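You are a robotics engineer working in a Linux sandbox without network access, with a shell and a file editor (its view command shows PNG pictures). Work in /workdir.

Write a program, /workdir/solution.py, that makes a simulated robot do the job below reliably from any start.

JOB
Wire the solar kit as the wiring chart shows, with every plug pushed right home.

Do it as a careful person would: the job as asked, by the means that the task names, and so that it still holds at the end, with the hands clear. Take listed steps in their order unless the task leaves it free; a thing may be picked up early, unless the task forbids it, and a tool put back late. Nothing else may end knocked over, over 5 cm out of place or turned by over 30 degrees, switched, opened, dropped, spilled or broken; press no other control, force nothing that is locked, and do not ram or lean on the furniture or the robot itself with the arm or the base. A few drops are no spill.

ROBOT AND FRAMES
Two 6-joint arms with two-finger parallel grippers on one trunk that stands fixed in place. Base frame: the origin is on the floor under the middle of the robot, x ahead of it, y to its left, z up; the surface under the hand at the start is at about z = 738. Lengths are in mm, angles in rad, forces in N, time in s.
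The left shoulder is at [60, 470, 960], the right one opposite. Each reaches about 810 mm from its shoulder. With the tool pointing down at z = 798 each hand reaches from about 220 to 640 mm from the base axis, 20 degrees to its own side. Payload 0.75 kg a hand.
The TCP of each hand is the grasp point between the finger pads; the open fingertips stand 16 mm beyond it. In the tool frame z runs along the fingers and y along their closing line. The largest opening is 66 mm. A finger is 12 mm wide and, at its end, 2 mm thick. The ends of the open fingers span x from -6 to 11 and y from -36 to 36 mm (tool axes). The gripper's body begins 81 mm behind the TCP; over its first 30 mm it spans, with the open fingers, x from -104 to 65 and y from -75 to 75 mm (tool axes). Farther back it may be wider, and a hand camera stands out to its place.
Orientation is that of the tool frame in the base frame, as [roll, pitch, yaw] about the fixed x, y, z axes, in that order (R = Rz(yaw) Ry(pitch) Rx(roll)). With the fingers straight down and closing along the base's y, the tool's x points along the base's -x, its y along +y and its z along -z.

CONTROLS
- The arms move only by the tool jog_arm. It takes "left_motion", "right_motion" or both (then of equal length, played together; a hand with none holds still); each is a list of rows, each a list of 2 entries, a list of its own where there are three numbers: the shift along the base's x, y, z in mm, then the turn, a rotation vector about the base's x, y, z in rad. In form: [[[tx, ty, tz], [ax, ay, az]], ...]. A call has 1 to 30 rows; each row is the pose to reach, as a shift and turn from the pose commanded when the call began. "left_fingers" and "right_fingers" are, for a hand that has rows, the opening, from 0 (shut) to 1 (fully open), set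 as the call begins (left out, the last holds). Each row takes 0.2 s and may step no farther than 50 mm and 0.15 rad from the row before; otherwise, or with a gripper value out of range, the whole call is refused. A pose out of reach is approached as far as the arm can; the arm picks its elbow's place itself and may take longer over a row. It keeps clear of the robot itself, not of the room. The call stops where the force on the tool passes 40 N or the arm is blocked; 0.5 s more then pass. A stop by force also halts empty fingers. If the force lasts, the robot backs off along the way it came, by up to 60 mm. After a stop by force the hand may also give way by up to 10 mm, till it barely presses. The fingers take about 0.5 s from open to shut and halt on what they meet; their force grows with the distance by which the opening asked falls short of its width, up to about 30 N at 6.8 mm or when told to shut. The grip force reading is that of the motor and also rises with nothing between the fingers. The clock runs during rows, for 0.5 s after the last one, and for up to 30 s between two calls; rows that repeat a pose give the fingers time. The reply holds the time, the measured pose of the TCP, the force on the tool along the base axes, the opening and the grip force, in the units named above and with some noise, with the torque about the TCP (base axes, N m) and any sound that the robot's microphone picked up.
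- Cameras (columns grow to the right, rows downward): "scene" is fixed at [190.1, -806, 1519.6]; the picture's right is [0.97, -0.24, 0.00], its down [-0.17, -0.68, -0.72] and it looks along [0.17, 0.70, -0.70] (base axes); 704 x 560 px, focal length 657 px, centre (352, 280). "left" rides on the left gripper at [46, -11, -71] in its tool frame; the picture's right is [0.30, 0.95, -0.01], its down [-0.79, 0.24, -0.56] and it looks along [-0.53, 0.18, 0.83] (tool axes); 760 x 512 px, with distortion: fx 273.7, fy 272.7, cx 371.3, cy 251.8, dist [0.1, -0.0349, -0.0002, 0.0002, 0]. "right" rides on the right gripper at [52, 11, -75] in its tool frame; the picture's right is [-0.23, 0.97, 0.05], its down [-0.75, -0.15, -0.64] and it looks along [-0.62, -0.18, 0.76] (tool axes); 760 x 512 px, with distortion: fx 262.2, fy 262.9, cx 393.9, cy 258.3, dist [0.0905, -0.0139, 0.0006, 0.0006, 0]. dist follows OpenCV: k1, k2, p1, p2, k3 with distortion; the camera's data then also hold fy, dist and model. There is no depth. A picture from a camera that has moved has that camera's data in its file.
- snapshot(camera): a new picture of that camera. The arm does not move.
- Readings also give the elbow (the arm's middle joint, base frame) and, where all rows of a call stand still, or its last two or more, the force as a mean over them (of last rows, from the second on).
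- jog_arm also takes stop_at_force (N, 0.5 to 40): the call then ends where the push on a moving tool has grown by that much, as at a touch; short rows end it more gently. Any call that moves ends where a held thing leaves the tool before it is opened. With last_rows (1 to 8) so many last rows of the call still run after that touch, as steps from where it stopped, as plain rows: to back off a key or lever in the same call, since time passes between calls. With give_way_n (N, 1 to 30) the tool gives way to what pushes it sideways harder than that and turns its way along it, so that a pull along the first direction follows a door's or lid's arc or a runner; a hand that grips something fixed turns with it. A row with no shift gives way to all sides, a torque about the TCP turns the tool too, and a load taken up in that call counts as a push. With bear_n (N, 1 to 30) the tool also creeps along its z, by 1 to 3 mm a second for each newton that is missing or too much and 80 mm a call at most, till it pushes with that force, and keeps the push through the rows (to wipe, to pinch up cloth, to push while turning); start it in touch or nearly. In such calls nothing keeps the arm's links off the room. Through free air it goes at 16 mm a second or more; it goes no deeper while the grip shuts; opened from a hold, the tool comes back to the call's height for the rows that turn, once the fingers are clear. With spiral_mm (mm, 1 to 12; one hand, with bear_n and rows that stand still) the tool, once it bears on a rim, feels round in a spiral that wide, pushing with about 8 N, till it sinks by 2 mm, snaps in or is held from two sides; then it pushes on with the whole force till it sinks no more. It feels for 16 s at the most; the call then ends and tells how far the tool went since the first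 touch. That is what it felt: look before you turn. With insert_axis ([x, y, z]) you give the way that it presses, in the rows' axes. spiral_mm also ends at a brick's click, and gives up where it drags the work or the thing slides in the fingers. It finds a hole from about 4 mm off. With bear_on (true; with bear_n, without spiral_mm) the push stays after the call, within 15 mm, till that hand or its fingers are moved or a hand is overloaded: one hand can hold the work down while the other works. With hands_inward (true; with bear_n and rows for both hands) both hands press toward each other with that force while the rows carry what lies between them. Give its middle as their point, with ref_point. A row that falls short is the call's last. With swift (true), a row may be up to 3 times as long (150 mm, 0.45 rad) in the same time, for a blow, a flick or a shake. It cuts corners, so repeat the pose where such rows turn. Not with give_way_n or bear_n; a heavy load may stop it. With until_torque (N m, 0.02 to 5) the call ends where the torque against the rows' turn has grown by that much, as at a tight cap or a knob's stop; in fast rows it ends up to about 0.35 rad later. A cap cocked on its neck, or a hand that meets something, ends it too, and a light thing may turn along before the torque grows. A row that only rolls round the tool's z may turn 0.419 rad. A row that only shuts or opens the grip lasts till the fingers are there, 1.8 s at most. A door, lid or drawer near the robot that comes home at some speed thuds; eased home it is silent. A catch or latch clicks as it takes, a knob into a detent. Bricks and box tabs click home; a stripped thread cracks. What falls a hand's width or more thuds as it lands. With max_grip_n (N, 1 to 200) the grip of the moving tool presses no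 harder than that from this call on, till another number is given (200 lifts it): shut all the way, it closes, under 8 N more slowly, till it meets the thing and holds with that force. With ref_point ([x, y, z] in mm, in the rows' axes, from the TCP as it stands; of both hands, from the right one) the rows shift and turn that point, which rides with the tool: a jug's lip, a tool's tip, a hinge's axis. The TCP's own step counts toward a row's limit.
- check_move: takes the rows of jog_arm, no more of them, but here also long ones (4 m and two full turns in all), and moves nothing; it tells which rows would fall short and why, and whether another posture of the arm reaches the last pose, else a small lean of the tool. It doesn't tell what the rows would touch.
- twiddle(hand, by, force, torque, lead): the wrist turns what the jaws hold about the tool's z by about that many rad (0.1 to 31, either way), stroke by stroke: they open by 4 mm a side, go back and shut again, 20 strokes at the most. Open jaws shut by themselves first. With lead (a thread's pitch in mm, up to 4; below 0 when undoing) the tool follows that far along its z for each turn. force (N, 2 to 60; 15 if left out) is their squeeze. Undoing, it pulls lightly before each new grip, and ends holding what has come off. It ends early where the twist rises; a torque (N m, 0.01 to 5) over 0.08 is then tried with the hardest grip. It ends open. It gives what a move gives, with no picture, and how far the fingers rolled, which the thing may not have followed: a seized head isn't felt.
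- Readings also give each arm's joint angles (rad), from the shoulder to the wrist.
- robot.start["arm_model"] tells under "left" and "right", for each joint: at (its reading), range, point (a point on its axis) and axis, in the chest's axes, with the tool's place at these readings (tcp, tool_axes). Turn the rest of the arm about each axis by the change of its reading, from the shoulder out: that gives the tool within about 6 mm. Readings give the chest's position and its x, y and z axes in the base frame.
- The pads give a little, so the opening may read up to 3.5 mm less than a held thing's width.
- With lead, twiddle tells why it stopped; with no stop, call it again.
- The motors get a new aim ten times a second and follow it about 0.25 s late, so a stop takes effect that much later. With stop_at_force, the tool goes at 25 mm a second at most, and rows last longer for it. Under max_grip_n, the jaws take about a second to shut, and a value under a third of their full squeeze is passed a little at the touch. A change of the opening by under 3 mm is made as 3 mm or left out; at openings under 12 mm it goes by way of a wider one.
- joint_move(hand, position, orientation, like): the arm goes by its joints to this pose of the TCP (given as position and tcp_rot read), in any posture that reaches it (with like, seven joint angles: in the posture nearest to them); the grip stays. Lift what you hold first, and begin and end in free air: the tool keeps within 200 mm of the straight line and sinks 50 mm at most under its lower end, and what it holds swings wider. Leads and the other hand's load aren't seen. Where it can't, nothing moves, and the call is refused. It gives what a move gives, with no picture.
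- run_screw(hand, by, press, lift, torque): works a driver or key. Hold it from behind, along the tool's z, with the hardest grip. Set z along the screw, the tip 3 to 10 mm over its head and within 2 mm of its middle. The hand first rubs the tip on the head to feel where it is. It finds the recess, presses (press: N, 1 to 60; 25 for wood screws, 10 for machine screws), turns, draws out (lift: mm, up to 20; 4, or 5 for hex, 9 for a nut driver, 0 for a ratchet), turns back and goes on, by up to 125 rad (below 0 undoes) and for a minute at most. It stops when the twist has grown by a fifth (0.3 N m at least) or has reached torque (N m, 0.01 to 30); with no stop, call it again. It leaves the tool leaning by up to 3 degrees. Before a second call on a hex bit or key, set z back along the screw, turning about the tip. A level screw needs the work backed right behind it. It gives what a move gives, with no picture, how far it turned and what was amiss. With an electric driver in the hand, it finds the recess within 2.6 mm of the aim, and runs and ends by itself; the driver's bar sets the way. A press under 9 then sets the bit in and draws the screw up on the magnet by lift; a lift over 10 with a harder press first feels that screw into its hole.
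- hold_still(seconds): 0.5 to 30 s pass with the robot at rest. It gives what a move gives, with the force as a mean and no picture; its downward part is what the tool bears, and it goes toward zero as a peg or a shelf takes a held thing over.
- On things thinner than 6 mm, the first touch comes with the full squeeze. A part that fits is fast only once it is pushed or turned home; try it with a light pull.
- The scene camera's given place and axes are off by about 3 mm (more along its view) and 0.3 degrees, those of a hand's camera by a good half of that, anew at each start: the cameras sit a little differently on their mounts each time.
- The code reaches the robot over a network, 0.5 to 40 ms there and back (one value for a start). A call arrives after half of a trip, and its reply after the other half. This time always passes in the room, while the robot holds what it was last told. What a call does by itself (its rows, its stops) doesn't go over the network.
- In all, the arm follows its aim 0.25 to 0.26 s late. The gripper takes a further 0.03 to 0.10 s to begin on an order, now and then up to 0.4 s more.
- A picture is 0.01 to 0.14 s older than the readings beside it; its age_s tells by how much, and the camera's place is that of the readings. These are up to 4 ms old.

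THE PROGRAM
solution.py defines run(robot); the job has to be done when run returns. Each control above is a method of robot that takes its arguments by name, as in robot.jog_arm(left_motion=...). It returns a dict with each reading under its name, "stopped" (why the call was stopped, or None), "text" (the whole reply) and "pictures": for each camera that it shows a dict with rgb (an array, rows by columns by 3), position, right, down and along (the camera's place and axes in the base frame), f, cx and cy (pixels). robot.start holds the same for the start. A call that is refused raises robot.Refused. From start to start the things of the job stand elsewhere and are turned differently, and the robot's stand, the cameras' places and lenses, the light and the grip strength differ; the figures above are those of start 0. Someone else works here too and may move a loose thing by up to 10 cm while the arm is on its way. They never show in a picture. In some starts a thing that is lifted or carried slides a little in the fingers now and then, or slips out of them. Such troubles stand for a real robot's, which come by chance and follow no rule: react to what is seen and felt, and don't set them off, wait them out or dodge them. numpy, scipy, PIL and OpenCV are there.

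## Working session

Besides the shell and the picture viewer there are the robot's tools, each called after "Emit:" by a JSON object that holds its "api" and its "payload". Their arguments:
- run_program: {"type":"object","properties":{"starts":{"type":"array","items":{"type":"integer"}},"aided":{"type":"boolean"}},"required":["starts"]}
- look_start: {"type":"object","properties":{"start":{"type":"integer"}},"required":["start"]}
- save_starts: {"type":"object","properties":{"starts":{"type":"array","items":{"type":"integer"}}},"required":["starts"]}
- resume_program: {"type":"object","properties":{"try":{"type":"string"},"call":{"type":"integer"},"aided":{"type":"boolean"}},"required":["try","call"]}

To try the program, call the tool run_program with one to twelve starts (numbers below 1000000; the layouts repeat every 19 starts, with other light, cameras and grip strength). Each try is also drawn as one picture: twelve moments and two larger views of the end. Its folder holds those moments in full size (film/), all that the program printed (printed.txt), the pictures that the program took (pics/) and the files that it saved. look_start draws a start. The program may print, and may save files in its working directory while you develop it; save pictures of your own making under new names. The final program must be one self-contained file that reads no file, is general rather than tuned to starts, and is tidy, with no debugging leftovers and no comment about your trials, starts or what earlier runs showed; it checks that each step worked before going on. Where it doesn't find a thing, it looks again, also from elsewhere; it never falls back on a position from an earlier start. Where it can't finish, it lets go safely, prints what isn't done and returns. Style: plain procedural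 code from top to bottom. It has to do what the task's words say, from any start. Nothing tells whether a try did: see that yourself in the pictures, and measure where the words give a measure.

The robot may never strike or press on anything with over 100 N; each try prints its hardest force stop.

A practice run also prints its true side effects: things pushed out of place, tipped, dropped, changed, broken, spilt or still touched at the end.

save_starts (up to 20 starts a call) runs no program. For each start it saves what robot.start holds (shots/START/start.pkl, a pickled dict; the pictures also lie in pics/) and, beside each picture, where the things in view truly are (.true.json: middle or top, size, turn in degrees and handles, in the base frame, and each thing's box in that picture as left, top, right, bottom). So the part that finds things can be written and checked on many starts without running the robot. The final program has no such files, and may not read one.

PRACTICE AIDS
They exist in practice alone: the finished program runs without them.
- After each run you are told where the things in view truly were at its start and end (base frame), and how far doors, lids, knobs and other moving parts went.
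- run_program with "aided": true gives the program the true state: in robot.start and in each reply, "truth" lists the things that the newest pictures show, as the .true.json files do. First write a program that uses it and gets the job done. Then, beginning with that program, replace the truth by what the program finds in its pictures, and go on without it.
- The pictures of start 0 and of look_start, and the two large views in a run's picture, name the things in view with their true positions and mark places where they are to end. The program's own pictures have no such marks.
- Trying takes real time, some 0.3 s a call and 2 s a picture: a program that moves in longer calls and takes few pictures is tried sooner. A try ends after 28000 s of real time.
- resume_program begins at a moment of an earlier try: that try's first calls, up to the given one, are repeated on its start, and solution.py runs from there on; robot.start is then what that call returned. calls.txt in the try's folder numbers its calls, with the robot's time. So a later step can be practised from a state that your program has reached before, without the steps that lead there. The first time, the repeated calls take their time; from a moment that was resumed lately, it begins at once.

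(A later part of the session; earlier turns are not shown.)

```bash
cd /workdir && ls . dev dev/parts runs && wc -l dev/parts/* && cat dev/parts/10_base.py dev/parts/15_move.py
```

```text
.:
__pycache__
dev
pics
runs
shots
solution.py
start0
v

dev:
base0.py
e0.pkl
e1.pkl
ed.py
exp1.py
exp2.py
exp3.py
exp4.py
fitk.py
free_008_start0.pkl
free_008_start10.pkl
free_008_start2.pkl
free_009_start1.pkl
free_009_start12.pkl
free_009_start3.pkl
go.py
go2.py
gt.pkl
gt2.pkl
harness.py
ih.py
kin.py
mk.sh
parts
rp.py
sc.py
sfm.py
sfm2.txt
sfm9.txt
sfm_005_start0.pkl
sfm_005_start2.pkl
sfm_005_start9.pkl
sv.py
t1.py
t10.py
t11.py
t12.py
t13.py
t14.py
t15.py
t16.py
t17.py
t18.py
t19.py
t2.py
t20.py
t21.py
t22.py
t23.py
t24.py
t25.py
t26.py
t3.py
t4.py
t5.py
t6.py
t7.py
t8.py
t9.py
util.py

dev/parts:
10_base.py
15_move.py
20_survey.py
30_plugs.py
40_plan.py
50_act.py
60_run.py

runs:
003_start0
004_start0
005_start0
005_start2
005_start9
006_start0
006_start2
007_start0
007_start2
008_start0
008_start10
008_start13
008_start18
008_start2
008_start7
009_start1
009_start11
009_start12
009_start14
009_start16
009_start17
009_start3
009_start4
009_start5
009_start6
009_start8
009_start9
010_start0
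011_start0
012_start0
013_start0
014_start0
015_start0
017_start0
018_start0
019_start0
019_start1
020_start1
  135 dev/parts/10_base.py
  169 dev/parts/15_move.py
  244 dev/parts/20_survey.py
  187 dev/parts/30_plugs.py
  104 dev/parts/40_plan.py
  152 dev/parts/50_act.py
  112 dev/parts/60_run.py
 1103 total
"""Wires the solar kit: each lead goes from its socket on the charge unit to its device."""
import time

import cv2
import numpy as np
from scipy import ndimage, sparse
from scipy.optimize import least_squares
from scipy.sparse.csgraph import connected_components
from scipy.spatial.transform import Rotation

# The arms. An arm's error has 6 joint offsets, 3 link lengths, the mount's pose and the camera's pose.
SIDE = {'left': 1.0, 'right': -1.0}
OTHER = {'left': 'right', 'right': 'left'}
LINKS = np.array([305.85, 300.0, 199.7])
ELBOW_SET = 0.196
WRIST_TO_TOOL = np.array([[0, 0, 1.0], [0, 1, 0], [-1, 0, 0]])
JOINT_LOW = np.array([-2.9, -1.15, 0.55, -2.85, -1.65, -2.85])
JOINT_HIGH = np.array([2.9, 1.19, 2.9, 2.85, 2.0, 2.85])
ERROR_SPREAD = np.r_[0.01, 0.015, 0.015, 0.05, 0.04, 0.05, [2.0] * 3, [0.008] * 3, [5.0] * 3, [0.004] * 3, [2.0] * 3]
NO_ERROR = np.zeros(len(ERROR_SPREAD))
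STIFFNESS = np.array([90, 265, 210, 75, 180, 15]) * 1000.0
# Slices through the gripper, in tool axes: x from, x to, half of the width, z.
GRIPPER_SLICES = [(-2, 7, 16, 16), (-8, 17, 28, -15), (-14, 26, 42, -45), (-30, 40, 60, -78), (-35, 40, 75, -105),
                  (40, 72, 30, -78), (40, 78, 30, -105),
                  (-104, -35, 25, -81), (-104, -35, 25, -125), (-35, 35, 45, -150), (-35, 35, 45, -200)]
GRIPPER = np.array([(x, y, z) for low, high, half, z in GRIPPER_SLICES
                    for x in np.linspace(low, high, 4) for y in np.linspace(-half, half, 6)])
TILTS = (45, 40, 50, 35, 30, 20, 10, 0, -15, -30)
DECK_CORNER = (178.0, 845.0)

# The kit. Sockets are numbered from left to right: panel, lamp, SOLAR, LIGHT, FAN, USB, fan, radio.
LEADS = {'blue': (4, 6), 'white': (1, 3), 'red': (5, 7), 'yellow': (0, 2)}
SOCKET_NAMES = ('panel', 'lamp', 'SOLAR', 'LIGHT', 'FAN', 'USB', 'fan', 'radio')
# Boxes round the devices: their socket, then x, y from the socket and z of the low and the high corner.
DEVICES = [(0, (0, -35, -9), (70, 35, 70)), (0, (10, -85, 100), (70, 85, 170)), (0, (60, -85, 105), (130, 85, 230)),
           (1, (0, -38, -9), (72, 38, 170)), (2, (0, -185, -9), (130, 35, 90)), (6, (0, -35, -9), (70, 35, 70)),
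           (6, (18, -62, -9), (55, 62, 215)), (7, (0, -58, -9), (50, 58, 110)), (7, (25, -120, 100), (50, 58, 240)),
           (2, (130, -600, -9), (400, 450, 400))]
SOCKET_HEIGHT = 40.0
SOCKET_DEPTH = 10.0
PLUG_WIDTH = {'yellow': 13.0, 'white': 13.0, 'blue': 13.0, 'red': 18.0}
PLUG_HALF_HEIGHT = 5.7
PIN_TIP = 25.0
LEAD_SPAN = 380.0
CELL = 1.5
# How far a plug is likely to be turned and shifted from a first guess, in its own axes.
ON_TABLE = (0, 0, 0.12, 2.5, 2, 0)
IN_HAND = (0.02, 0.1, 0.02, 3, 1.5, 2.5)
IN_SOCKET = (0, 0, 0.02, 3, 1, 0)

state = {}


# ---------------------------------------------------------------- geometry

def frame(rotation=None, place=(0, 0, 0)):
    out = np.eye(4)
    if rotation is not None:
        out[:3, :3] = rotation
    out[:3, 3] = place
    return out


def shift(x=0.0, y=0.0, z=0.0):
    return frame(None, (x, y, z))


def turn(axis, angle):
    out = np.eye(4)
    i, j = {'x': (1, 2), 'y': (2, 0), 'z': (0, 1)}[axis]
    out[i, i] = out[j, j] = np.cos(angle)
    out[j, i] = np.sin(angle)
    out[i, j] = -out[j, i]
    return out


def nudge(six):
    return frame(cv2.Rodrigues(np.array(six[:3], float))[0], six[3:6])


def inverse(pose):
    return frame(pose[:3, :3].T, -pose[:3, :3].T @ pose[:3, 3])


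def apply(pose, points):
    return np.asarray(points, float) @ pose[:3, :3].T + pose[:3, 3]


def gap(new, old):
    """The turn (a rotation vector) and the shift that lead from one pose to another."""
    return np.r_[Rotation.from_matrix(new[:3, :3] @ old[:3, :3].T).as_rotvec(), new[:3, 3] - old[:3, 3]]


def between(start, end, share):
    step = gap(end, start) * share
    return frame(Rotation.from_rotvec(step[:3]).as_matrix() @ start[:3, :3], start[:3, 3] + step[3:])


def length(vectors):
    return np.linalg.norm(vectors, axis=-1)


def unit(vectors):
    return vectors / np.maximum(length(vectors), 1e-9)[..., None]


def shoulder(hand, error):
    return shift(60, 470 * SIDE[hand], 960) @ nudge(error[9:15])


def forward(hand, joints, error=NO_ERROR):
    q, s, links = joints + error[:6], -SIDE[hand], LINKS + error[6:9]
    return (shoulder(hand, error) @ turn('z', s * q[0]) @ turn('y', q[1] + ELBOW_SET) @ shift(z=links[0])
            @ turn('y', q[2] - ELBOW_SET - np.pi / 2) @ shift(links[1]) @ turn('x', s * q[3]) @ turn('y', q[4])
            @ turn('x', s * q[5]) @ shift(links[2]) @ frame(WRIST_TO_TOOL))


def backward(hand, pose, bend, error=NO_ERROR):
    """The joint angles for a tool pose, with the wrist bent down (1) or up (-1)."""
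    s, (upper, fore, wrist) = -SIDE[hand], LINKS + error[6:9]
    local = inverse(shoulder(hand, error)) @ pose @ shift(z=-wrist)
    far = length(local[:3, 3])
    yaw, rise = np.arctan2(local[1, 3], local[0, 3]), np.arcsin(local[2, 3] / far)
    lean = np.pi / 2 - rise - ELBOW_SET - np.arccos(min((upper ** 2 + far ** 2 - fore ** 2) / (2 * upper * far), 1))
    dip = np.arccos(min((fore ** 2 + far ** 2 - upper ** 2) / (2 * fore * far), 1)) - rise
    w = (turn('y', -dip) @ turn('z', -yaw) @ local)[:3, :3] @ WRIST_TO_TOOL.T
    return np.array([s * yaw, lean, dip + np.pi / 2 - lean, s * np.arctan2(bend * w[1, 0], -bend * w[2, 0]),
                     bend * np.arccos(np.clip(w[0, 0], -1, 1)), s * np.arctan2(bend * w[0, 1], bend * w[0, 2])]) - error[:6]


def tool_at(x, y, z, yaw, tilt):
    """A tool pose, with the fingers tilted forward from straight down; angles in degrees."""
    return shift(x, y, z) @ turn('z', np.radians(yaw)) @ turn('y', np.pi - np.radians(tilt))


# ---------------------------------------------------------------- moving

def joints_now(hand):
    return np.delete(state['now'][hand + '_joint angles'], 2)


def pose_read(hand):
    now = state['now']
    return frame(Rotation.from_euler('xyz', now[hand + '_tcp_rot']).as_matrix(), now[hand + '_position'])


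def corrected(hand, joints, read, error):
    return forward(hand, joints, error) @ inverse(forward(hand, joints)) @ read


def pose_now(hand):
    """Where the tool truly is, in the work frame."""
    return state['work'] @ corrected(hand, joints_now(hand), pose_read(hand), state['error'][hand])


def pose_at(hand, joints):
    return state['work'] @ forward(hand, joints, state['error'][hand])


def joints_for(hand, pose, bend):
    return backward(hand, inverse(state['work']) @ pose, bend, state['error'][hand])


def lag_band(joints):
    """How far the command has to lead a joint that falls and one that rises, for friction and weight."""
    load, dip = np.sin(joints[1] + ELBOW_SET), joints[1] + joints[2] - np.pi / 2
    rolling = np.cos(dip) * np.sin(joints[4]) * np.sin(joints[3])
    bending = np.sin(dip) * np.sin(joints[4]) - np.cos(dip) * np.cos(joints[4]) * np.cos(joints[3])
    weight = np.array([0, -7.2 - 19.5 * load, -2 - 8.5 * np.cos(dip), 2 + 11 * rolling, 1 + 7.5 * bending, 0])
    friction = np.array([4.8, 5.2 + 10.5 * load, 6.8, 2.5, 2, 3.5])
    return (weight - friction) / 1000, (weight + friction) / 1000


def slopes(hand, joints, point=(0, 0, 0)):
    """How the tool turns, and how a point of it shifts, with each joint."""
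    poses = [pose_at(hand, joints + tiny) @ shift(*point) for tiny in 1e-5 * np.eye(7, 6, -1)]
    return np.array([gap(pose, poses[0]) for pose in poses[1:]]).T * 1e5


def joints_near(hand, joints, pose):
    """The joint angles for a pose close by. With a straight wrist the tool's turn gives way, and not its place."""
    weights = np.array([100, 100, 100, 1, 1, 1])
    slope = slopes(hand, joints) * weights[:, None]
    for _ in range(3):
        joints = joints + np.linalg.solve(slope.T @ slope + 50 * np.eye(6), slope.T @ (gap(pose, pose_at(hand, joints)) * weights))
    return joints


def note_move(hand, aim, reply):
    """Keeps the readings, the commanded joint angles and the sounds of a move. A move that was stopped ends the step."""
    state['now'] = reply
    state['aim'][hand] = joints_now(hand) if reply['stopped'] else aim
    state['heard'] += [sound for sound in ('snap', 'pop') if sound in reply['text']]
    if reply['stopped']:
        state['push'] = 0
        raise RuntimeError(reply['stopped'])


def send(hand, aims, width=None):
    """Plays a list of commanded joint angles as rows."""
    steps = [gap(forward(hand, aim), forward(hand, state['aim'][hand])) for aim in aims]
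    arguments = {hand + '_motion': [[step[3:].tolist(), step[:3].tolist()] for step in steps]}
    if width is not None:
        arguments[hand + '_fingers'] = width / 66
    note_move(hand, aims[-1], state['robot'].jog_arm(**arguments))


def set_fingers(hand, width):
    send(hand, [state['aim'][hand]] * 2, width)


def swing(hand, joints):
    """Goes to these joint angles in one move."""
    aim = joints + np.mean(lag_band(joints), 0)
    pose = forward(hand, aim)
    note_move(hand, aim, state['robot'].joint_move(hand=hand, position=pose[:3, 3].tolist(), like=np.insert(aim, 2, 0).tolist(),
                                                   orientation=Rotation.from_matrix(pose[:3, :3]).as_euler('xyz').tolist()))


def trace(hand, poses, width=None, push=0.0, point=(0, 0, 0)):
    """Takes the tool through these poses, one a row, with the command leading each joint by its lag.

    With a push, the given point of the tool comes to bear toward the sockets with that many newtons."""
    joints = joints_now(hand)
    slack = inverse(pose_now(hand)) @ pose_at(hand, joints)
    per_newton = slopes(hand, joints, point)[3] / STIFFNESS
    lead, aims = state['aim'][hand] - joints - state['push'] * per_newton, []
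    for pose, force in zip(poses, np.linspace(state['push'], push, len(poses) + 1)[1:]):
        before, joints = joints, joints_near(hand, joints, pose @ slack)
        lead = np.clip(lead + 30 * (joints - before), *lag_band(joints))
        aims.append(joints + lead + force * per_newton)
    state['push'] = push
    send(hand, aims, width)


def glide(hand, target, speed=120.0, width=None, push=0.0, point=(0, 0, 0)):
    """Moves the tool along a straight line, easing in and out."""
    start = pose_now(hand)
    step = gap(target, start)
    rows = int(min(30, 1 + np.ceil(max(length(step[3:]) / speed, length(step[:3]) / 0.36, abs(push - state['push']) / 25) / 0.2)))
    trace(hand, [between(start, target, share) for share in (1 - np.cos(np.pi * np.arange(1, rows + 1) / rows)) / 2], width, push, point)


def clearance(points):
    """How far these points stay from the robot's deck, the devices and the plugs that are in."""
    deck = length(np.maximum(apply(inverse(state['work']), points)[:, ::2] - DECK_CORNER, 0)).min()
    if 'sockets' not in state:
        return deck
    boxes = DEVICES + [(socket, (-45, -9, 32), (0, 9, 48)) for socket in state['plugged']]
    corners = np.array([np.add((low, high), (0, state['sockets'][socket, 1], 0)) for socket, low, high in boxes])
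    return min(deck, length(np.maximum(np.maximum(corners[:, 0] - points[:, None], points[:, None] - corners[:, 1]), 0)).min())


def posture(hand, start, end):
    """The joint angles at one pose from which the tool can glide to another, or None."""
    poses, ways = (start, between(start, end, 0.5), end), []
    for bend in (1, -1):
        way = np.array([joints_for(hand, pose, bend) for pose in poses])
        wrist = np.minimum(bend * way[:, 4], bend * (way[:, 4] + state['error'][hand][4]))
        if (way > JOINT_LOW).all() and (way < JOINT_HIGH).all() and wrist.min() > 0.17 and abs(np.diff(way, axis=0)).max() < 0.5:
            ways.append(way[0])
    if ways and all(clearance(apply(pose, GRIPPER)) > 5 for pose in poses):
        return min(ways, key=lambda joints: abs(joints[3]))
    return None


def follow(hand, way):
    """Runs through a list of joint angles as fast as the rows allow."""
    poses = [forward(hand, joints) for joints in way]
    steps = np.array([gap(new, old) for old, new in zip(poses, poses[1:])])
    effort = np.cumsum(np.r_[0, np.maximum(length(steps[:, 3:]) / 42, length(steps[:, :3]) / 0.13)])
    rows = np.arange(1, int(effort[-1]) + 4)
    pace = np.minimum(np.minimum(rows, rows[::-1]), 3)
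    way = np.array([np.interp(np.cumsum(pace) * effort[-1] / pace.sum(), effort, joint) for joint in way.T]).T
    for first in range(0, len(way), 30):
        send(hand, [joints + np.mean(lag_band(joints), 0) for joints in way[first:first + 30]])


def travel(hand, goal):
    """Goes to these joint angles by a way that keeps clear of things. A plug is carried in an arc over the other leads."""
    def room(joints):
        points = apply(pose_at(hand, joints), GRIPPER)
        return np.array([clearance(points), points[:, 2].min()])

    start = joints_now(hand)
    if abs(goal - start).max() < 0.03:
        return
    needed = np.minimum(np.minimum(room(start), room(goal)) - (2, 10), (30, 90))
    lift = state['holding'] * min(170, 0.6 * length(gap(pose_at(hand, goal), pose_at(hand, start))[3:]))
    arc = np.linalg.pinv(slopes(hand, (start + goal) / 2)[3:]) @ (0, 0, lift)
    angles = np.linspace(0, np.pi, 40)[:, None]
    for spread in np.linspace(0, 0.8, 300):
        way = start + (goal - start) * (1 - np.cos(angles)) / 2 + (arc + spread * state['chance'].normal(size=6)) * np.sin(angles)
        way = np.clip(way, JOINT_LOW - 0.03, JOINT_HIGH + 0.03)
        if all((room(joints) >= needed).all() for joints in np.roll(way, 20, 0)):
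            if not spread and not lift:
                try:
                    return swing(hand, goal)
                except state['robot'].Refused:
                    pass
            return follow(hand, way)
    raise RuntimeError('no free way')
```

```bash
cd /workdir && cat dev/parts/20_survey.py
```

```text
# ---------------------------------------------------------------- pictures

def camera_read(picture):
    axes = np.array([picture['right'], picture['down'], picture['along']]).T
    return frame(Rotation.from_matrix(axes).as_matrix(), picture['position'])


def look(hand):
    """A picture from a hand's camera, taken once the arm has come to rest."""
    time.sleep(0.25)
    picture = state['robot'].snapshot(camera=hand)['pictures'][hand]
    view = {'hand': hand, 'rgb': np.ascontiguousarray(picture['rgb']), 'joints': joints_now(hand),
            'read': camera_read(picture) @ inverse(state['camera'][hand]), 'width': state['now'][hand + '_width'],
            'focal': np.array([picture['f'], picture.get('fy', picture['f'])]),
            'centre': np.array([picture['cx'], picture['cy']]) - 0.5,
            'dist': np.array(picture.get('dist', np.zeros(5)), float)}
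    place_view(view)
    return view


def place_view(view):
    hand = view['hand']
    error = state['error'][hand]
    view['tool'] = state['work'] @ corrected(hand, view['joints'], view['read'], error)
    view['pose'] = view['tool'] @ state['camera'][hand] @ nudge(error[15:])


def project(view, points):
    """The pixels of points in the work frame; those behind or far beside the camera land outside the picture."""
    local = apply(inverse(view['pose']), points)
    depth = np.maximum(local[..., 2], np.maximum(length(local[..., :2]) / 1.9, 1e-6))
    x, y = local[..., 0] / depth, local[..., 1] / depth
    k1, k2, p1, p2, k3 = view['dist']
    r = x * x + y * y
    bulge = (1 + r * (k1 + r * (k2 + r * k3))) * np.where(depth > local[..., 2], 3, 1)
    flat = np.stack([x * bulge + 2 * p1 * x * y + p2 * (r + 2 * x * x), y * bulge + p1 * (r + 2 * y * y) + 2 * p2 * x * y], -1)
    return flat * view['focal'] + view['centre']


def undistort(view, pixels):
    flat = ((np.reshape(pixels, (-1, 2)) - view['centre']) / view['focal'])[:, None]
    if not len(flat):
        return np.zeros((0, 2))
    return cv2.undistortPointsIter(flat, np.eye(3), view['dist'], None, None, (3, 30, 1e-7))[:, 0]


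def sight_lines(view, pixels):
    flat = undistort(view, pixels)
    return unit(np.c_[flat, np.ones(len(flat))]) @ view['pose'][:3, :3].T


def crossing(eyes, lines):
    """The point nearest to some lines of sight, and how well they fix it."""
    across = np.eye(3) - lines[:, :, None] * lines[:, None]
    total = across.sum(0)
    return np.linalg.solve(total + 1e-9 * np.eye(3), np.einsum('nij,nj->i', across, eyes)), np.linalg.eigvalsh(total)[0]


# ---------------------------------------------------------------- calibrating the arms

def link_features(views):
    """Matches features between all pictures. Gives the picture, the place and the track of each sighting."""
    for i, a in enumerate(views):
        if 'links' in a:
            continue
        grey = cv2.cvtColor(a['rgb'], cv2.COLOR_RGB2GRAY)
        keys, marks = cv2.SIFT_create(2000, contrastThreshold=0.012).detectAndCompute(grey, None)
        a['pixels'] = np.array([key.pt for key in keys]) - 0.25
        a['flat'] = undistort(a, a['pixels'])
        a['marks'] = np.sqrt(marks / marks.sum(1, keepdims=True))
        a['links'] = []
        for j, b in enumerate(views[:i]):
            likeness = a['marks'] @ b['marks'].T
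            best, closest = likeness.argmax(1), likeness.max(1)
            mutual = closest >= likeness.max(0)[best]
            likeness[np.arange(len(best)), best] = 0
            mine = np.flatnonzero(mutual & (1 - closest < 0.6 * (1 - likeness.max(1))) & (length(a['pixels'] - b['pixels'][best]) > 4))
            if len(mine) >= 15:
                _, fits = cv2.findEssentialMat(a['flat'][mine], b['flat'][best[mine]], np.eye(3), cv2.RANSAC, 0.99, 0.004, 40)
                if fits is not None and fits.sum() >= 15:
                    mine = mine[fits.ravel() > 0]
                    a['links'].append((j, mine, best[mine]))
    first = np.cumsum([0] + [len(view['flat']) for view in views])
    ends = np.hstack([[first[i] + mine, first[j] + theirs] for i, a in enumerate(views) for j, mine, theirs in a['links']])
    _, track = connected_components(sparse.coo_matrix((np.ones(ends.shape[1]), ends), (first[-1],) * 2), False)
    keep = np.bincount(track)[track] >= 3
    owner = np.repeat(np.arange(len(views)), np.diff(first))
    return owner[keep], np.vstack([view['flat'] for view in views])[keep], track[keep]


def triangulate(poses, owner, flat, track):
    """Gives the points of the sound tracks, and for each sighting the number of its point or -1."""
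    lines = np.einsum('nij,nj->ni', poses[owner, :3, :3], unit(np.c_[flat, np.ones(len(flat))]))
    eyes = poses[owner, :3, 3]
    points, number = [], np.full(len(track), -1)
    for name in np.unique(track):
        mine = np.flatnonzero(track == name)
        point, firmness = crossing(eyes[mine], lines[mine])
        far = length(point - eyes[mine])
        if (firmness > 0.015 and 40 < far.min() and far.max() < 2000 and len(set(owner[mine])) == len(mine)
                and length(unit(point - eyes[mine]) - lines[mine]).max() < 0.15):
            number[mine] = len(points)
            points.append(point)
    return np.array(points), number


def calibrate(views):
    """Fits both arms' errors so that all pictures agree (a bundle adjustment). Gives the points seen."""
    def camera_pose(view, error):
        return corrected(view['hand'], view['joints'], view['read'], error) @ state['camera'][view['hand']] @ nudge(error[15:])

    def all_poses():
        poses = np.array([camera_pose(view, errors[arm]) for view, arm in zip(views, arms)])
        poses[:, :3, :3] = Rotation.from_rotvec(rests[:, :3]).as_matrix() @ poses[:, :3, :3]
        poses[:, :3, 3] += rests[:, 3:]
        return poses

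    def blocks(values, columns, count):
        shape = (values.shape[1] * len(values), values.shape[2] * count)
        return sparse.bsr_matrix((values, columns, np.arange(len(values) + 1)), shape=shape).tocsr()

    size = len(ERROR_SPREAD)
    arms = [list(SIDE).index(view['hand']) for view in views]
    unknown = np.r_[state['error']['left'], state['error']['right'], np.zeros(6 * len(views))]
    errors, rests = unknown[:2 * size].reshape(2, size), unknown[2 * size:].reshape(-1, 6)
    prior = (0.5 / np.r_[ERROR_SPREAD, ERROR_SPREAD, ([0.0012] * 3 + [0.3] * 3) * len(views)]) ** 2
    owner, flat, track = link_features(views)
    points, number = triangulate(all_poses(), owner, flat, track)
    owner, flat, number = owner[number >= 0], flat[number >= 0], number[number >= 0]
    focal = np.array([view['focal'][0] for view in views])[owner, None]
    chain = np.c_[np.zeros((6 * len(views), 2 * size)), np.eye(6 * len(views))]
    for step in range(24):
        if step % 8 == 0:
            for i, (view, arm) in enumerate(zip(views, arms)):
                here = camera_pose(view, errors[arm])
                slopes = [gap(camera_pose(view, errors[arm] + tiny), here) for tiny in 1e-5 * np.eye(size)]
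                chain[6 * i:6 * i + 6, arm * size:(arm + 1) * size] = 1e5 * np.array(slopes).T
        poses = all_poses()[owner]
        offset = points[number] - poses[:, :3, 3]
        local = np.einsum('nji,nj->ni', poses[:, :3, :3], offset)
        depth = np.maximum(local[:, 2:], 20)
        miss = (local[:, :2] / depth - flat) * focal
        weight = (1 + (length(miss) / max(0.7, 20 * 0.7 ** step)) ** 2)[:, None] ** -0.5
        axes = poses[:, :3, :3].transpose(0, 2, 1)
        slope = (axes[:, :2] - (local[:, :2] / depth)[:, :, None] * axes[:, 2:]) * (weight * focal / depth)[:, :, None]
        by_pose = blocks(np.concatenate([np.cross(slope, offset[:, None]), -slope], 2), owner, len(views))
        by_point = blocks(slope, number, len(points))
        firmness = np.tile(1e-5 * np.eye(3), (len(points), 1, 1))
        np.add.at(firmness, number, slope.transpose(0, 2, 1) @ slope)
        slack = blocks(np.linalg.inv(firmness), np.arange(len(points)), len(points))
        coupling, rest = by_pose.T @ by_point, (miss * weight).ravel()
        normal = chain.T @ (by_pose.T @ by_pose - coupling @ slack @ coupling.T).toarray() @ chain + np.diag(prior)
        pull = chain.T @ (by_pose.T @ rest - coupling @ (slack @ (by_point.T @ rest))) + prior * unknown
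        change = -np.linalg.solve(normal, pull)
        unknown += change
        points -= (slack @ (by_point.T @ rest + coupling.T @ (chain @ change))).reshape(-1, 3)
    state['error'] = {hand: errors[arm].copy() for arm, hand in enumerate(SIDE)}
    for view in views:
        place_view(view)
    sound = np.bincount(number, length(miss) < 1) >= np.maximum(3, 0.75 * np.bincount(number))
    return apply(state['work'], points[sound])


# ---------------------------------------------------------------- finding the table and the sockets

def find_rings(view):
    """The pixels of the pale rings with a dark middle that mark the sockets."""
    grey = cv2.resize(view['rgb'].min(2), None, fx=3, fy=3, interpolation=cv2.INTER_CUBIC)
    grey = cv2.GaussianBlur(grey, (0, 0), 1.2)
    hits = []
    for level in np.geomspace(30, 240, 26):
        outlines, family = cv2.findContours((grey > level).astype(np.uint8), cv2.RETR_CCOMP, cv2.CHAIN_APPROX_NONE)
        for outline, (_, _, child, parent) in zip(outlines, family[0] if outlines else []):
            if parent >= 0 or child < 0 or family[0][child][0] >= 0 or not 50 < len(outline) < 900:
                continue
            ring, hole = cv2.moments(outline), cv2.moments(outlines[child])
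            if 0.07 * ring['m00'] < hole['m00'] < 0.4 * ring['m00'] and ring['m00'] > 0.93 * cv2.contourArea(cv2.convexHull(outline)):
                middle, inner = (np.array([m['m10'], m['m01']]) / m['m00'] for m in (ring, hole))
                if length(middle - inner) < 0.06 * ring['m00'] ** 0.5:
                    hits.append(np.r_[(middle - 1) / 3, ring['m00'] / 9])
    hits, rings = np.reshape(hits, (-1, 3)), []
    while len(hits):
        same = length(hits[:, :2] - hits[0, :2]) < 2.5
        if same.sum() >= 2:
            rings.append(np.median(hits[same], 0))
        hits = hits[~same]
    return np.reshape(rings, (-1, 3))


def level_on_table(points, views):
    """Moves the work frame so that the table's top is at z = 0."""
    base = apply(inverse(state['work']), points)
    points = points[(abs(points[:, 2]) < 40) & (base[:, 0] > 220) & (base[:, 0] < 800) & (abs(base[:, 1]) < 750)]
    terms = np.c_[points[:, :2], np.ones(len(points))]
    plane = np.array([0, 0, max(points[:, 2], key=lambda z: np.sum(abs(points[:, 2] - z) < 3))])
    for spread in (4, 3, 2, 2, 1.5, 1.5, 1, 1, 1):
        weight = 1 / (1 + ((terms @ plane - points[:, 2]) / spread) ** 2)
        plane = np.linalg.lstsq(terms * weight[:, None], points[:, 2] * weight, rcond=None)[0]
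    move_work_frame(nudge([plane[1], -plane[0], 0, 0, 0, plane[2]]), views)


def move_work_frame(new, views):
    state['work'] = inverse(new) @ state['work']
    for view in views:
        place_view(view)


def find_sockets(views):
    """The rings that several pictures show in one row above the table, from left to right."""
    for view in views:
        if 'rings' not in view:
            view['rings'] = find_rings(view)
    eyes = np.array([view['pose'][:3, 3] for view in views for _ in view['rings']]).reshape(-1, 3)
    lines = np.vstack([sight_lines(view, view['rings'][:, :2]) for view in views])
    found = []
    for i, j in zip(*np.triu_indices(len(eyes), 1)):
        point, firmness = crossing(eyes[[i, j]], lines[[i, j]])
        if firmness > 0.01 and abs(point[2] - SOCKET_HEIGHT) < 8:
            agree = length(np.cross(point - eyes, lines)) < 1.0 + 0.003 * length(point - eyes)
            if agree[i] and agree[j]:
                found.append((agree.sum(), crossing(eyes[agree], lines[agree])[0], agree))
    points, used = [], np.zeros(len(eyes), bool)
    for _, point, agree in sorted(found, key=lambda item: -item[0]):
        if (agree & ~used).sum() >= 2 and all(length(point - other) > 25 for other in points):
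            points.append(point)
            used |= agree
    points = np.reshape(points, (-1, 3))
    rows = [points[length(np.cross(points - a, unit(b - a))) < 6] for i, a in enumerate(points) for b in points[:i]]
    row = max(rows, key=len, default=points)
    return row[np.argsort(-row[:, 1])]


def update_map(views):
    """Calibrates, and lays the work frame on the table with its y along the sockets and its x into them."""
    level_on_table(calibrate(views), views)
    row = find_sockets(views)
    if len(row) >= 3:
        slope, start = np.polyfit(row[:, 1], row[:, 0], 1)
        new = shift(start) @ turn('z', -np.arctan(slope))
        move_work_frame(new, views)
        row = apply(inverse(new), row)
    return row
```

```bash
cd /workdir && cat dev/parts/30_plugs.py dev/parts/40_plan.py
```

```text
# ---------------------------------------------------------------- finding the plugs

def in_sight(view, points):
    """Tells which points are in the picture and not behind a finger."""
    tool = inverse(view['tool'])
    eye = apply(tool, view['pose'][:3, 3])
    line = apply(tool, points) - eye
    near = eye + line * ((eye[0] + 0.31 * eye[2] - 12) / np.maximum(-line[..., 0] - 0.31 * line[..., 2], 1e-6))[..., None]
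    far = eye + line * ((eye[0] - 0.2 * eye[2] + 5) / np.maximum(-line[..., 0] + 0.2 * line[..., 2], 1e-6))[..., None]
    clear = (near[..., 2] > 22) & (far[..., 2] > 22) | (np.maximum(abs(near[..., 1]), abs(far[..., 1])) < view['width'] / 2 - 2.5)
    pixels = project(view, points)
    return clear & (pixels > 1).all(-1) & (pixels < np.array(view['rgb'].shape[1::-1]) - 2).all(-1)


def sample(view, points):
    pixels = project(view, points).astype(np.float32)
    return cv2.remap(view['rgb'], pixels, None, cv2.INTER_LINEAR, borderMode=cv2.BORDER_REPLICATE)


def ramp(value, low, high):
    return np.clip((value - low) / (high - low), 0, 1)


def colour_shares(rgb, wood):
    """How much each pixel looks like each lead, judged against the table round it, or like glare on any of them."""
    red, green, blue = np.moveaxis(np.log((rgb + np.float32(8)) / (wood + np.float32(8))), -1, 0)
    warm, cool = red - green, blue - (red + green) / 2
    blown = ramp(rgb[..., :2].mean(-1, np.float32), 232, 248)
    return {'yellow': ramp(0.3 * green - cool, 0.1, 0.33) * ramp(warm, 0.25, 0.1) * ramp(green, -0.5, -0.1),
            'white': ramp(blue, 0.15, 0.45) * ramp(cool, 0.04, 0.16) * ramp(red, -0.15, 0) * ramp(warm, 0.05, -0.03) * (1 - blown),
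            'blue': ramp(cool, 0.2, 0.5) * ramp(red, 0.2, -0.1) * ramp(blue, -0.3, 0.1) * ramp(warm, -0.1, -0.25),
            'red': ramp(warm, 0.1, 0.28) * ramp(red, -0.4, -0.05),
            'glare': ramp(blue, 0.1, 0.35) * ramp(cool, 0.02, 0.12) * ramp(rgb[..., 2].astype(np.float32), 130, 180) * blown}


def table_maps(views, middle, size):
    """Maps of the leads' colours on the table, from all these pictures, with the place of each cell."""
    x, y = (np.arange(-half, half, CELL) + centre for centre, half in zip(middle, np.divide(size, 2)))
    grid = np.dstack(np.broadcast_arrays(x[:, None], y, PLUG_HALF_HEIGHT))
    maps, total = {}, 1e-12
    for view in views:
        rgb = sample(view, grid)
        wood = cv2.medianBlur(rgb, 31)
        wood[x > -25] = wood[np.argmax(x > -25)]
        weight = in_sight(view, grid) * view['pose'][2, 3] ** 2 / length(grid - view['pose'][:3, 3]) ** 4
        maps = {colour: maps.get(colour, 0) + weight * share for colour, share in colour_shares(rgb, wood).items()}
        total = total + weight
    return grid, {colour: (shares / total).astype(np.float32) for colour, shares in maps.items()}


def plug_stencil(colour, yaw):
    """Weights that add up to 1 over a plug's body and boot, and count against what lies round them."""
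    x, y = CELL * np.mgrid[-24:25, -24:25]
    along, across = x * np.cos(yaw) + y * np.sin(yaw), abs(y * np.cos(yaw) - x * np.sin(yaw))
    outside = np.maximum(abs(along) - 16, across - PLUG_WIDTH[colour] / 2)
    boot = (along < -16) & (along > -32) & (across < 3)
    around = (outside > 2.5) & (outside < 8) & ((along > -16) | (across > 5.5))
    ahead = (along > 20) & (along < 33) & (across < 3)
    flank = (outside < 0) & (across > 2.5)
    parts = (outside < 0, 0.25), (flank, 0.5), (boot, 0.25), (around, -0.9), (ahead, -0.15)
    return sum(weight * part / part.sum() for part, weight in parts).astype(np.float32)


def plug_guesses(grid, shares, colour, count):
    """The likeliest poses of plugs on a map."""
    yaws = np.radians(np.arange(-180, 180, 12))
    scores = np.array([cv2.filter2D(shares, -1, plug_stencil(colour, yaw), borderType=cv2.BORDER_CONSTANT) for yaw in yaws])
    best, guesses = scores.max(0), []
    for _ in range(count):
        cell = np.unravel_index(best.argmax(), best.shape)
        if best[cell] > 0.15:
            guesses.append(frame(None, grid[cell]) @ turn('z', yaws[scores[:, cell[0], cell[1]].argmax()]))
            local = apply(inverse(guesses[-1]), grid)
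            best[(abs(local[..., 0]) < 28) & (abs(local[..., 1]) < 11)] = 0
    return guesses


def plug_parts(colour):
    """Points whose hulls are a plug's body, boot, pin and top face. Its x runs to the pin and its z is up."""
    angles = np.arange(16) * np.pi / 8
    circle = np.c_[0 * angles, np.cos(angles), np.sin(angles)]
    ball = np.vstack([circle * np.cos(rise) + [np.sin(rise), 0, 0] for rise in np.arange(-4, 5) * np.pi / 8])
    corners = np.mgrid[-1:2:2, -1:2:2, -1:2:2].reshape(3, -1).T
    half = np.array([15, PLUG_WIDTH[colour] / 2, PLUG_HALF_HEIGHT])
    body = (corners[:, None] * (half - 2) + 2 * ball).reshape(-1, 3)
    boot = np.r_[3.85 * circle - [15, 0, 0], 2.9 * circle - [25, 0, 0]]
    pin = np.vstack([circle * [0, 5.7 if colour == 'red' else 2, 2] + [x, 0, 0] for x in (15, PIN_TIP)])
    return body, boot, pin, body[body[:, 2] > half[2] - 0.6]


def plug_outline(colour, eye):
    """Points on the edges that a camera sees of a plug, their outward directions, and which are on its silhouette."""
    ahead = unit(-eye)
    across = unit(np.cross(ahead, [0.01, 0, 1]))
    axes = np.array([across, np.cross(ahead, across)])
    hulls, points, normals, owners = [], [], [], []
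    for number, part in enumerate(plug_parts(colour)):
        flat = (part @ axes.T * (length(eye) / ((part - eye) @ ahead))[:, None]).astype(np.float32)
        order = cv2.convexHull(flat, returnPoints=False).ravel()
        order = np.r_[order, order[0]]
        run = np.r_[0, np.cumsum(length(np.diff(flat[order], axis=0)))]
        edge = np.array([np.interp(np.arange(0, run[-1], 2), run, part[order, i]) for i in range(3)]).T
        hulls.append(flat[order])
        points.extend(edge)
        normals.extend(unit(np.cross(np.roll(edge, -1, 0) - np.roll(edge, 1, 0), edge - eye)))
        owners.extend([number] * len(edge))
    points, normals, owners = np.array(points), np.array(normals), np.array(owners)
    flat = points @ axes.T * (length(eye) / ((points - eye) @ ahead))[:, None]
    body, boot, pin = (np.array([cv2.pointPolygonTest(hull, tuple(point), True) for point in flat]) for hull in hulls[:3])
    outer = (owners == 0) & (boot < 0) | (owners == 1) & (body < 0) & (abs(normals[:, 0]) < 0.9 * length(ahead[1:]))
    inner = ((owners == 3) & (body > 1.5) | (owners == 2) & (body < -1) | (owners == 1) & (body > 0) & (eye[0] < 0))
    return points[outer | inner], normals[outer | inner], outer[outer | inner]


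def edge_scores(view, colour, wood, outline, poses):
    """How well a plug in each of these poses lies on the edges in a picture, from 0 to 1."""
    points, normals, outer = outline
    width = max(0.7, 1.3 * length(poses[0, :3, 3] - view['pose'][:3, 3]) / view['focal'][0])
    inside, outside = (sample(view, (points + side * width * normals) @ poses[:, :3, :3].transpose(0, 2, 1) + poses[:, None, :3, 3])
                       for side in (-1, 1))
    step = np.log((inside + np.float32(12)) / (outside + np.float32(12)))
    contrast = np.tanh(length(step - 0.7 * step.mean(-1, keepdims=True)) / 0.25)
    shares = colour_shares(np.array([inside, outside]), wood)
    hue = np.minimum(shares[colour] + shares['glare'], 1)
    return 0.5 * contrast + 0.5 * outer * (hue[0] - hue[1])


def wood_colour(view, pose):
    """The colour of the table round a plug."""
    angles, radii = np.meshgrid(np.arange(40) * np.pi / 20, (25, 35, 45))
    ring = np.dstack([np.minimum(pose[0, 3] + radii * np.cos(angles), -5), pose[1, 3] + radii * np.sin(angles), 0 * angles])
    bare = in_sight(view, ring)
    return np.median(sample(view, ring)[bare] if bare.any() else view['rgb'][0], 0)


def plug_colours(views, pose):
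    """How much of a plug shows each colour. Glare speaks a little for white."""
    points = apply(pose, np.r_[np.mgrid[-12:13:4, -4:5:4, -4:5:4].reshape(3, -1).T, np.mgrid[-26:-15, -1:2, 0:1].reshape(3, -1).T])
    view = min(views, key=lambda view: length(view['pose'][:3, 3] - pose[:3, 3]) / (0.1 + in_sight(view, points).all()))
    shares = {colour: share.mean() for colour, share in colour_shares(sample(view, points[None]), wood_colour(view, pose)).items()}
    shares['white'] += 0.08 * shares['glare']
    return shares


def fit_plug(views, colour, pose, freedom, held=False):
    """Lays a plug's outline on the pictures. The freedom is the likely turn and shift, in its own axes."""
    chance = np.random.default_rng(0)
    sights = []
    for view in views:
        outline = plug_outline(colour, apply(inverse(pose), view['pose'][:3, 3]))
        seen = in_sight(view, apply(pose, outline[0])) | held
        if seen.mean() > 0.7:
            weight = seen / np.sum(seen * (0.5 + 0.5 * outline[2])) / length(pose[:3, 3] - view['pose'][:3, 3])
            sights.append((view, wood_colour(view, pose), outline, weight))
    if not sights:
        return 0, pose
    total = sum(weight @ (0.5 + 0.5 * outline[2]) for _, _, outline, weight in sights)
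    steps = chance.normal(size=(500, 6))
    for _ in range(7):
        poses = np.tile(np.eye(4), (len(steps), 1, 1))
        poses[:, :3, :3], poses[:, :3, 3] = Rotation.from_rotvec(steps[:, :3] * freedom[:3]).as_matrix(), steps[:, 3:] * freedom[3:]
        poses = pose @ poses
        scores = sum(edge_scores(view, colour, wood, outline, poses) @ weight for view, wood, outline, weight in sights) / total
        best = np.argsort(0.002 * (steps ** 2) @ np.greater(freedom, 0) - scores)[:15]
        steps = np.r_[steps[best], np.repeat(steps[best], 10, 0) + chance.normal(size=(150, 6)) * (0.03 + 0.5 * steps[best].std(0))]
    return scores[best[0]], poses[best[0]]


def find_plugs(views, table, colour):
    """The poses of a lead's loose plugs, the surest first."""
    grid, maps = table
    loose = sum(socket not in state['plugged'] for socket in LEADS[colour])
    fits, plugs = [], []
    for guess in plug_guesses(grid, maps[colour] + (1 if colour == 'white' else 0.7) * maps['glare'], colour, loose + 3) if loose else []:
        if clearance(apply(guess, [(0, 0, 0), (15, 0, 0)])) > 0:
            ahead, back = (fit_plug(views, colour, guess @ turn('z', flip), ON_TABLE) for flip in (0, np.pi))
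            score, pose = back if back[0] > ahead[0] + 0.03 else ahead
            shares = plug_colours(views, pose)
            dbg('guess', colour, guess, ahead[0], back[0], shares, pose)
            if score > 0.65 - 0.03 * state['doubt'] and max(LEADS, key=shares.get) == colour:
                fits.append((score, pose))
    for _, pose in sorted(fits, key=lambda fit: -fit[0]):
        if not any((abs(apply(inverse(other), pose[:3, 3])[:2]) < (28, 9)).all() for other in plugs):
            plugs.append(pose)
    return plugs[:loose]


# ---------------------------------------------------------------- choosing the next step

def grip(tilt, along=-3.0):
    """The tool's pose in a plug's axes, with the pads that far along it and the fingertips just off the table."""
    sin, cos = np.sin(np.radians(tilt)), np.cos(np.radians(tilt))
    height = 16 * cos + max(7 * sin, -2 * sin) + 0.8 - PLUG_HALF_HEIGHT
    return tool_at(along + (2.5 - height * sin) / cos, 0, height, 0, tilt)


def above(tool):
    return shift(z=25) @ tool @ shift(z=-42)


def way_down(hand, tool):
    return posture(hand, above(tool), tool)


def at_socket(socket, depth, y=0.0, z=0.0):
    """The pose of a plug whose tip is that deep in a socket, and that far beside its middle."""
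    return frame(None, state['sockets'][socket] + (depth - PIN_TIP, y, z))


def way_in(hand, socket, tool):
    return posture(hand, at_socket(socket, -30, 0, 25) @ tool, at_socket(socket, SOCKET_DEPTH) @ tool)


def clutter(table, points):
    """How much of any lead lies at these points."""
    grid, maps = table
    return ndimage.map_coordinates(sum(maps.values()), np.moveaxis(points[..., :2] - grid[0, 0, :2], -1, 0) / CELL, order=1)


def finger_room(table, colour, plug):
    """Where the fingers meet the least beside a plug: how much, how far along it, and the gaps on its two sides."""
    options = []
    for along in (-8, -3, 1):
        x, y = np.meshgrid(along + np.arange(-8, 9, 2), PLUG_WIDTH[colour] / 2 + np.arange(13))
        besides = [clutter(table, apply(plug, np.dstack([x, side * y, 0 * x]))).mean(1) for side in (1, -1)]
        left, right = (min((beside[2:room + 5].sum() / 4 + 0.04 * (7 - room), room) for room in range(2, 8)) for beside in besides)
        options.append((left[0] + right[0] + 0.02 * abs(along + 3), along, left[1], right[1]))
    return min(options)


def entries(colour):
    """The ways to put a plug into one of its lead's free sockets: the socket, the hand and its tilt."""
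    return [(socket, hand, tilt) for socket in LEADS[colour] if socket not in state['plugged']
            for hand in SIDE for tilt in TILTS if tilt >= 20 and way_in(hand, socket, grip(tilt)) is not None]


def drag(colour, others, places):
    """How far a lead is too short between these places and its other end. A plugged end counts tenfold."""
    ends = [(plug[:2, 3], 1) for plug in others] + [(at_socket(socket, 0)[:2, 3], 10) for socket in LEADS[colour] if socket in state['plugged']]
    return sum(weight * np.maximum(length(places[..., :2] - end) - LEAD_SPAN, 0) for end, weight in ends)


def choose_spot(table, colour, others, grips):
    """A bare spot where one of these grips can lay a plug so that it can be plugged from there: hand, tilt and pose."""
    ways = entries(colour)
    spots = np.array([shift(x, y, PLUG_HALF_HEIGHT) @ turn('z', yaw) for x in range(-240, -70, 20)
                      for y in range(-440, 441, 20) for yaw in (0, -0.4, 0.4)])
    patch = np.mgrid[-36:41:4, -28:29:4, 0:1].reshape(3, -1).T
    taken = clutter(table, patch @ spots[:, :3, :3].transpose(0, 2, 1) + spots[:, None, :3, 3]).mean(1)
    far = np.min([abs(spots[:, 1, 3] - 0.5 * state['sockets'][socket, 1] - 100 * SIDE[hand]) for socket, hand, _ in ways], 0, initial=1000)
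    costs = (30 * taken + far / 100 + abs(spots[:, 1, 0]) + abs(spots[:, 0, 3] + 140) / 200 + drag(colour, others, spots[:, :3, 3]) / 200
             + 0.1 * state['chance'].random(len(spots)))
    for spot in spots[np.argsort(costs)[:500]]:
        for hand, tilt in grips:
            if way_down(hand, spot @ grip(tilt)) is not None:
                if any(way_down(taker, spot @ grip(lean)) is not None for _, taker, lean in ways):
                    return hand, tilt, spot
                break
    return None


def choose_step(table, plugs):
    """The best next step: a plug, the hand and tilt to take it with, and its socket or else a spot on the way there."""
    steps = []
    for rank, colour in enumerate(LEADS):
        ways = entries(colour) if plugs[colour] else []
        for plug in plugs[colour]:
            others = [other for other in plugs[colour] if other is not plug]
            grips = [(hand, tilt) for tilt in TILTS for hand in SIDE if way_down(hand, plug @ grip(tilt)) is not None]
            cost = 2 * rank + 0.5 * finger_room(table, colour, plug)[0] + 1.5 * sum(length(place - plug[:3, 3]) < 15 for place in state['missed'])
            step = {'colour': colour, 'plug': plug, 'others': others}
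            for socket, hand, tilt in ways:
                if (hand, tilt) in grips:
                    mouth = state['sockets'][socket]
                    buried = sum(other is not plug and other[0, 3] > -85 and abs(other[1, 3] - mouth[1]) < 40
                                 for lead in plugs.values() for other in lead)
                    crossed = sum((other[1, 3] > plug[1, 3]) == (socket == LEADS[colour][0]) for other in others)
                    extra = abs(tilt - 44) / 100 - SIDE[hand] * mouth[1] / 5000 + 0.1 * crossed + 5 * buried + drag(colour, others, mouth) / 200
                    steps.append((cost + extra, dict(step, socket=socket, hand=hand, tilt=tilt)))
            if grips:
                direct = any((hand, tilt) in grips for _, hand, tilt in ways)
                steps.append((cost + (12 if direct else 0.8) + abs(plug[1, 3]) / 2000, dict(step, grips=grips)))
    for _, step in sorted(steps, key=lambda item: item[0]):
        if 'socket' in step:
            return step
        choice = choose_spot(table, step['colour'], step['others'], step['grips'])
        if choice:
            return dict(step, hand=choice[0], tilt=choice[1], spot=choice[2])
    return None
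```

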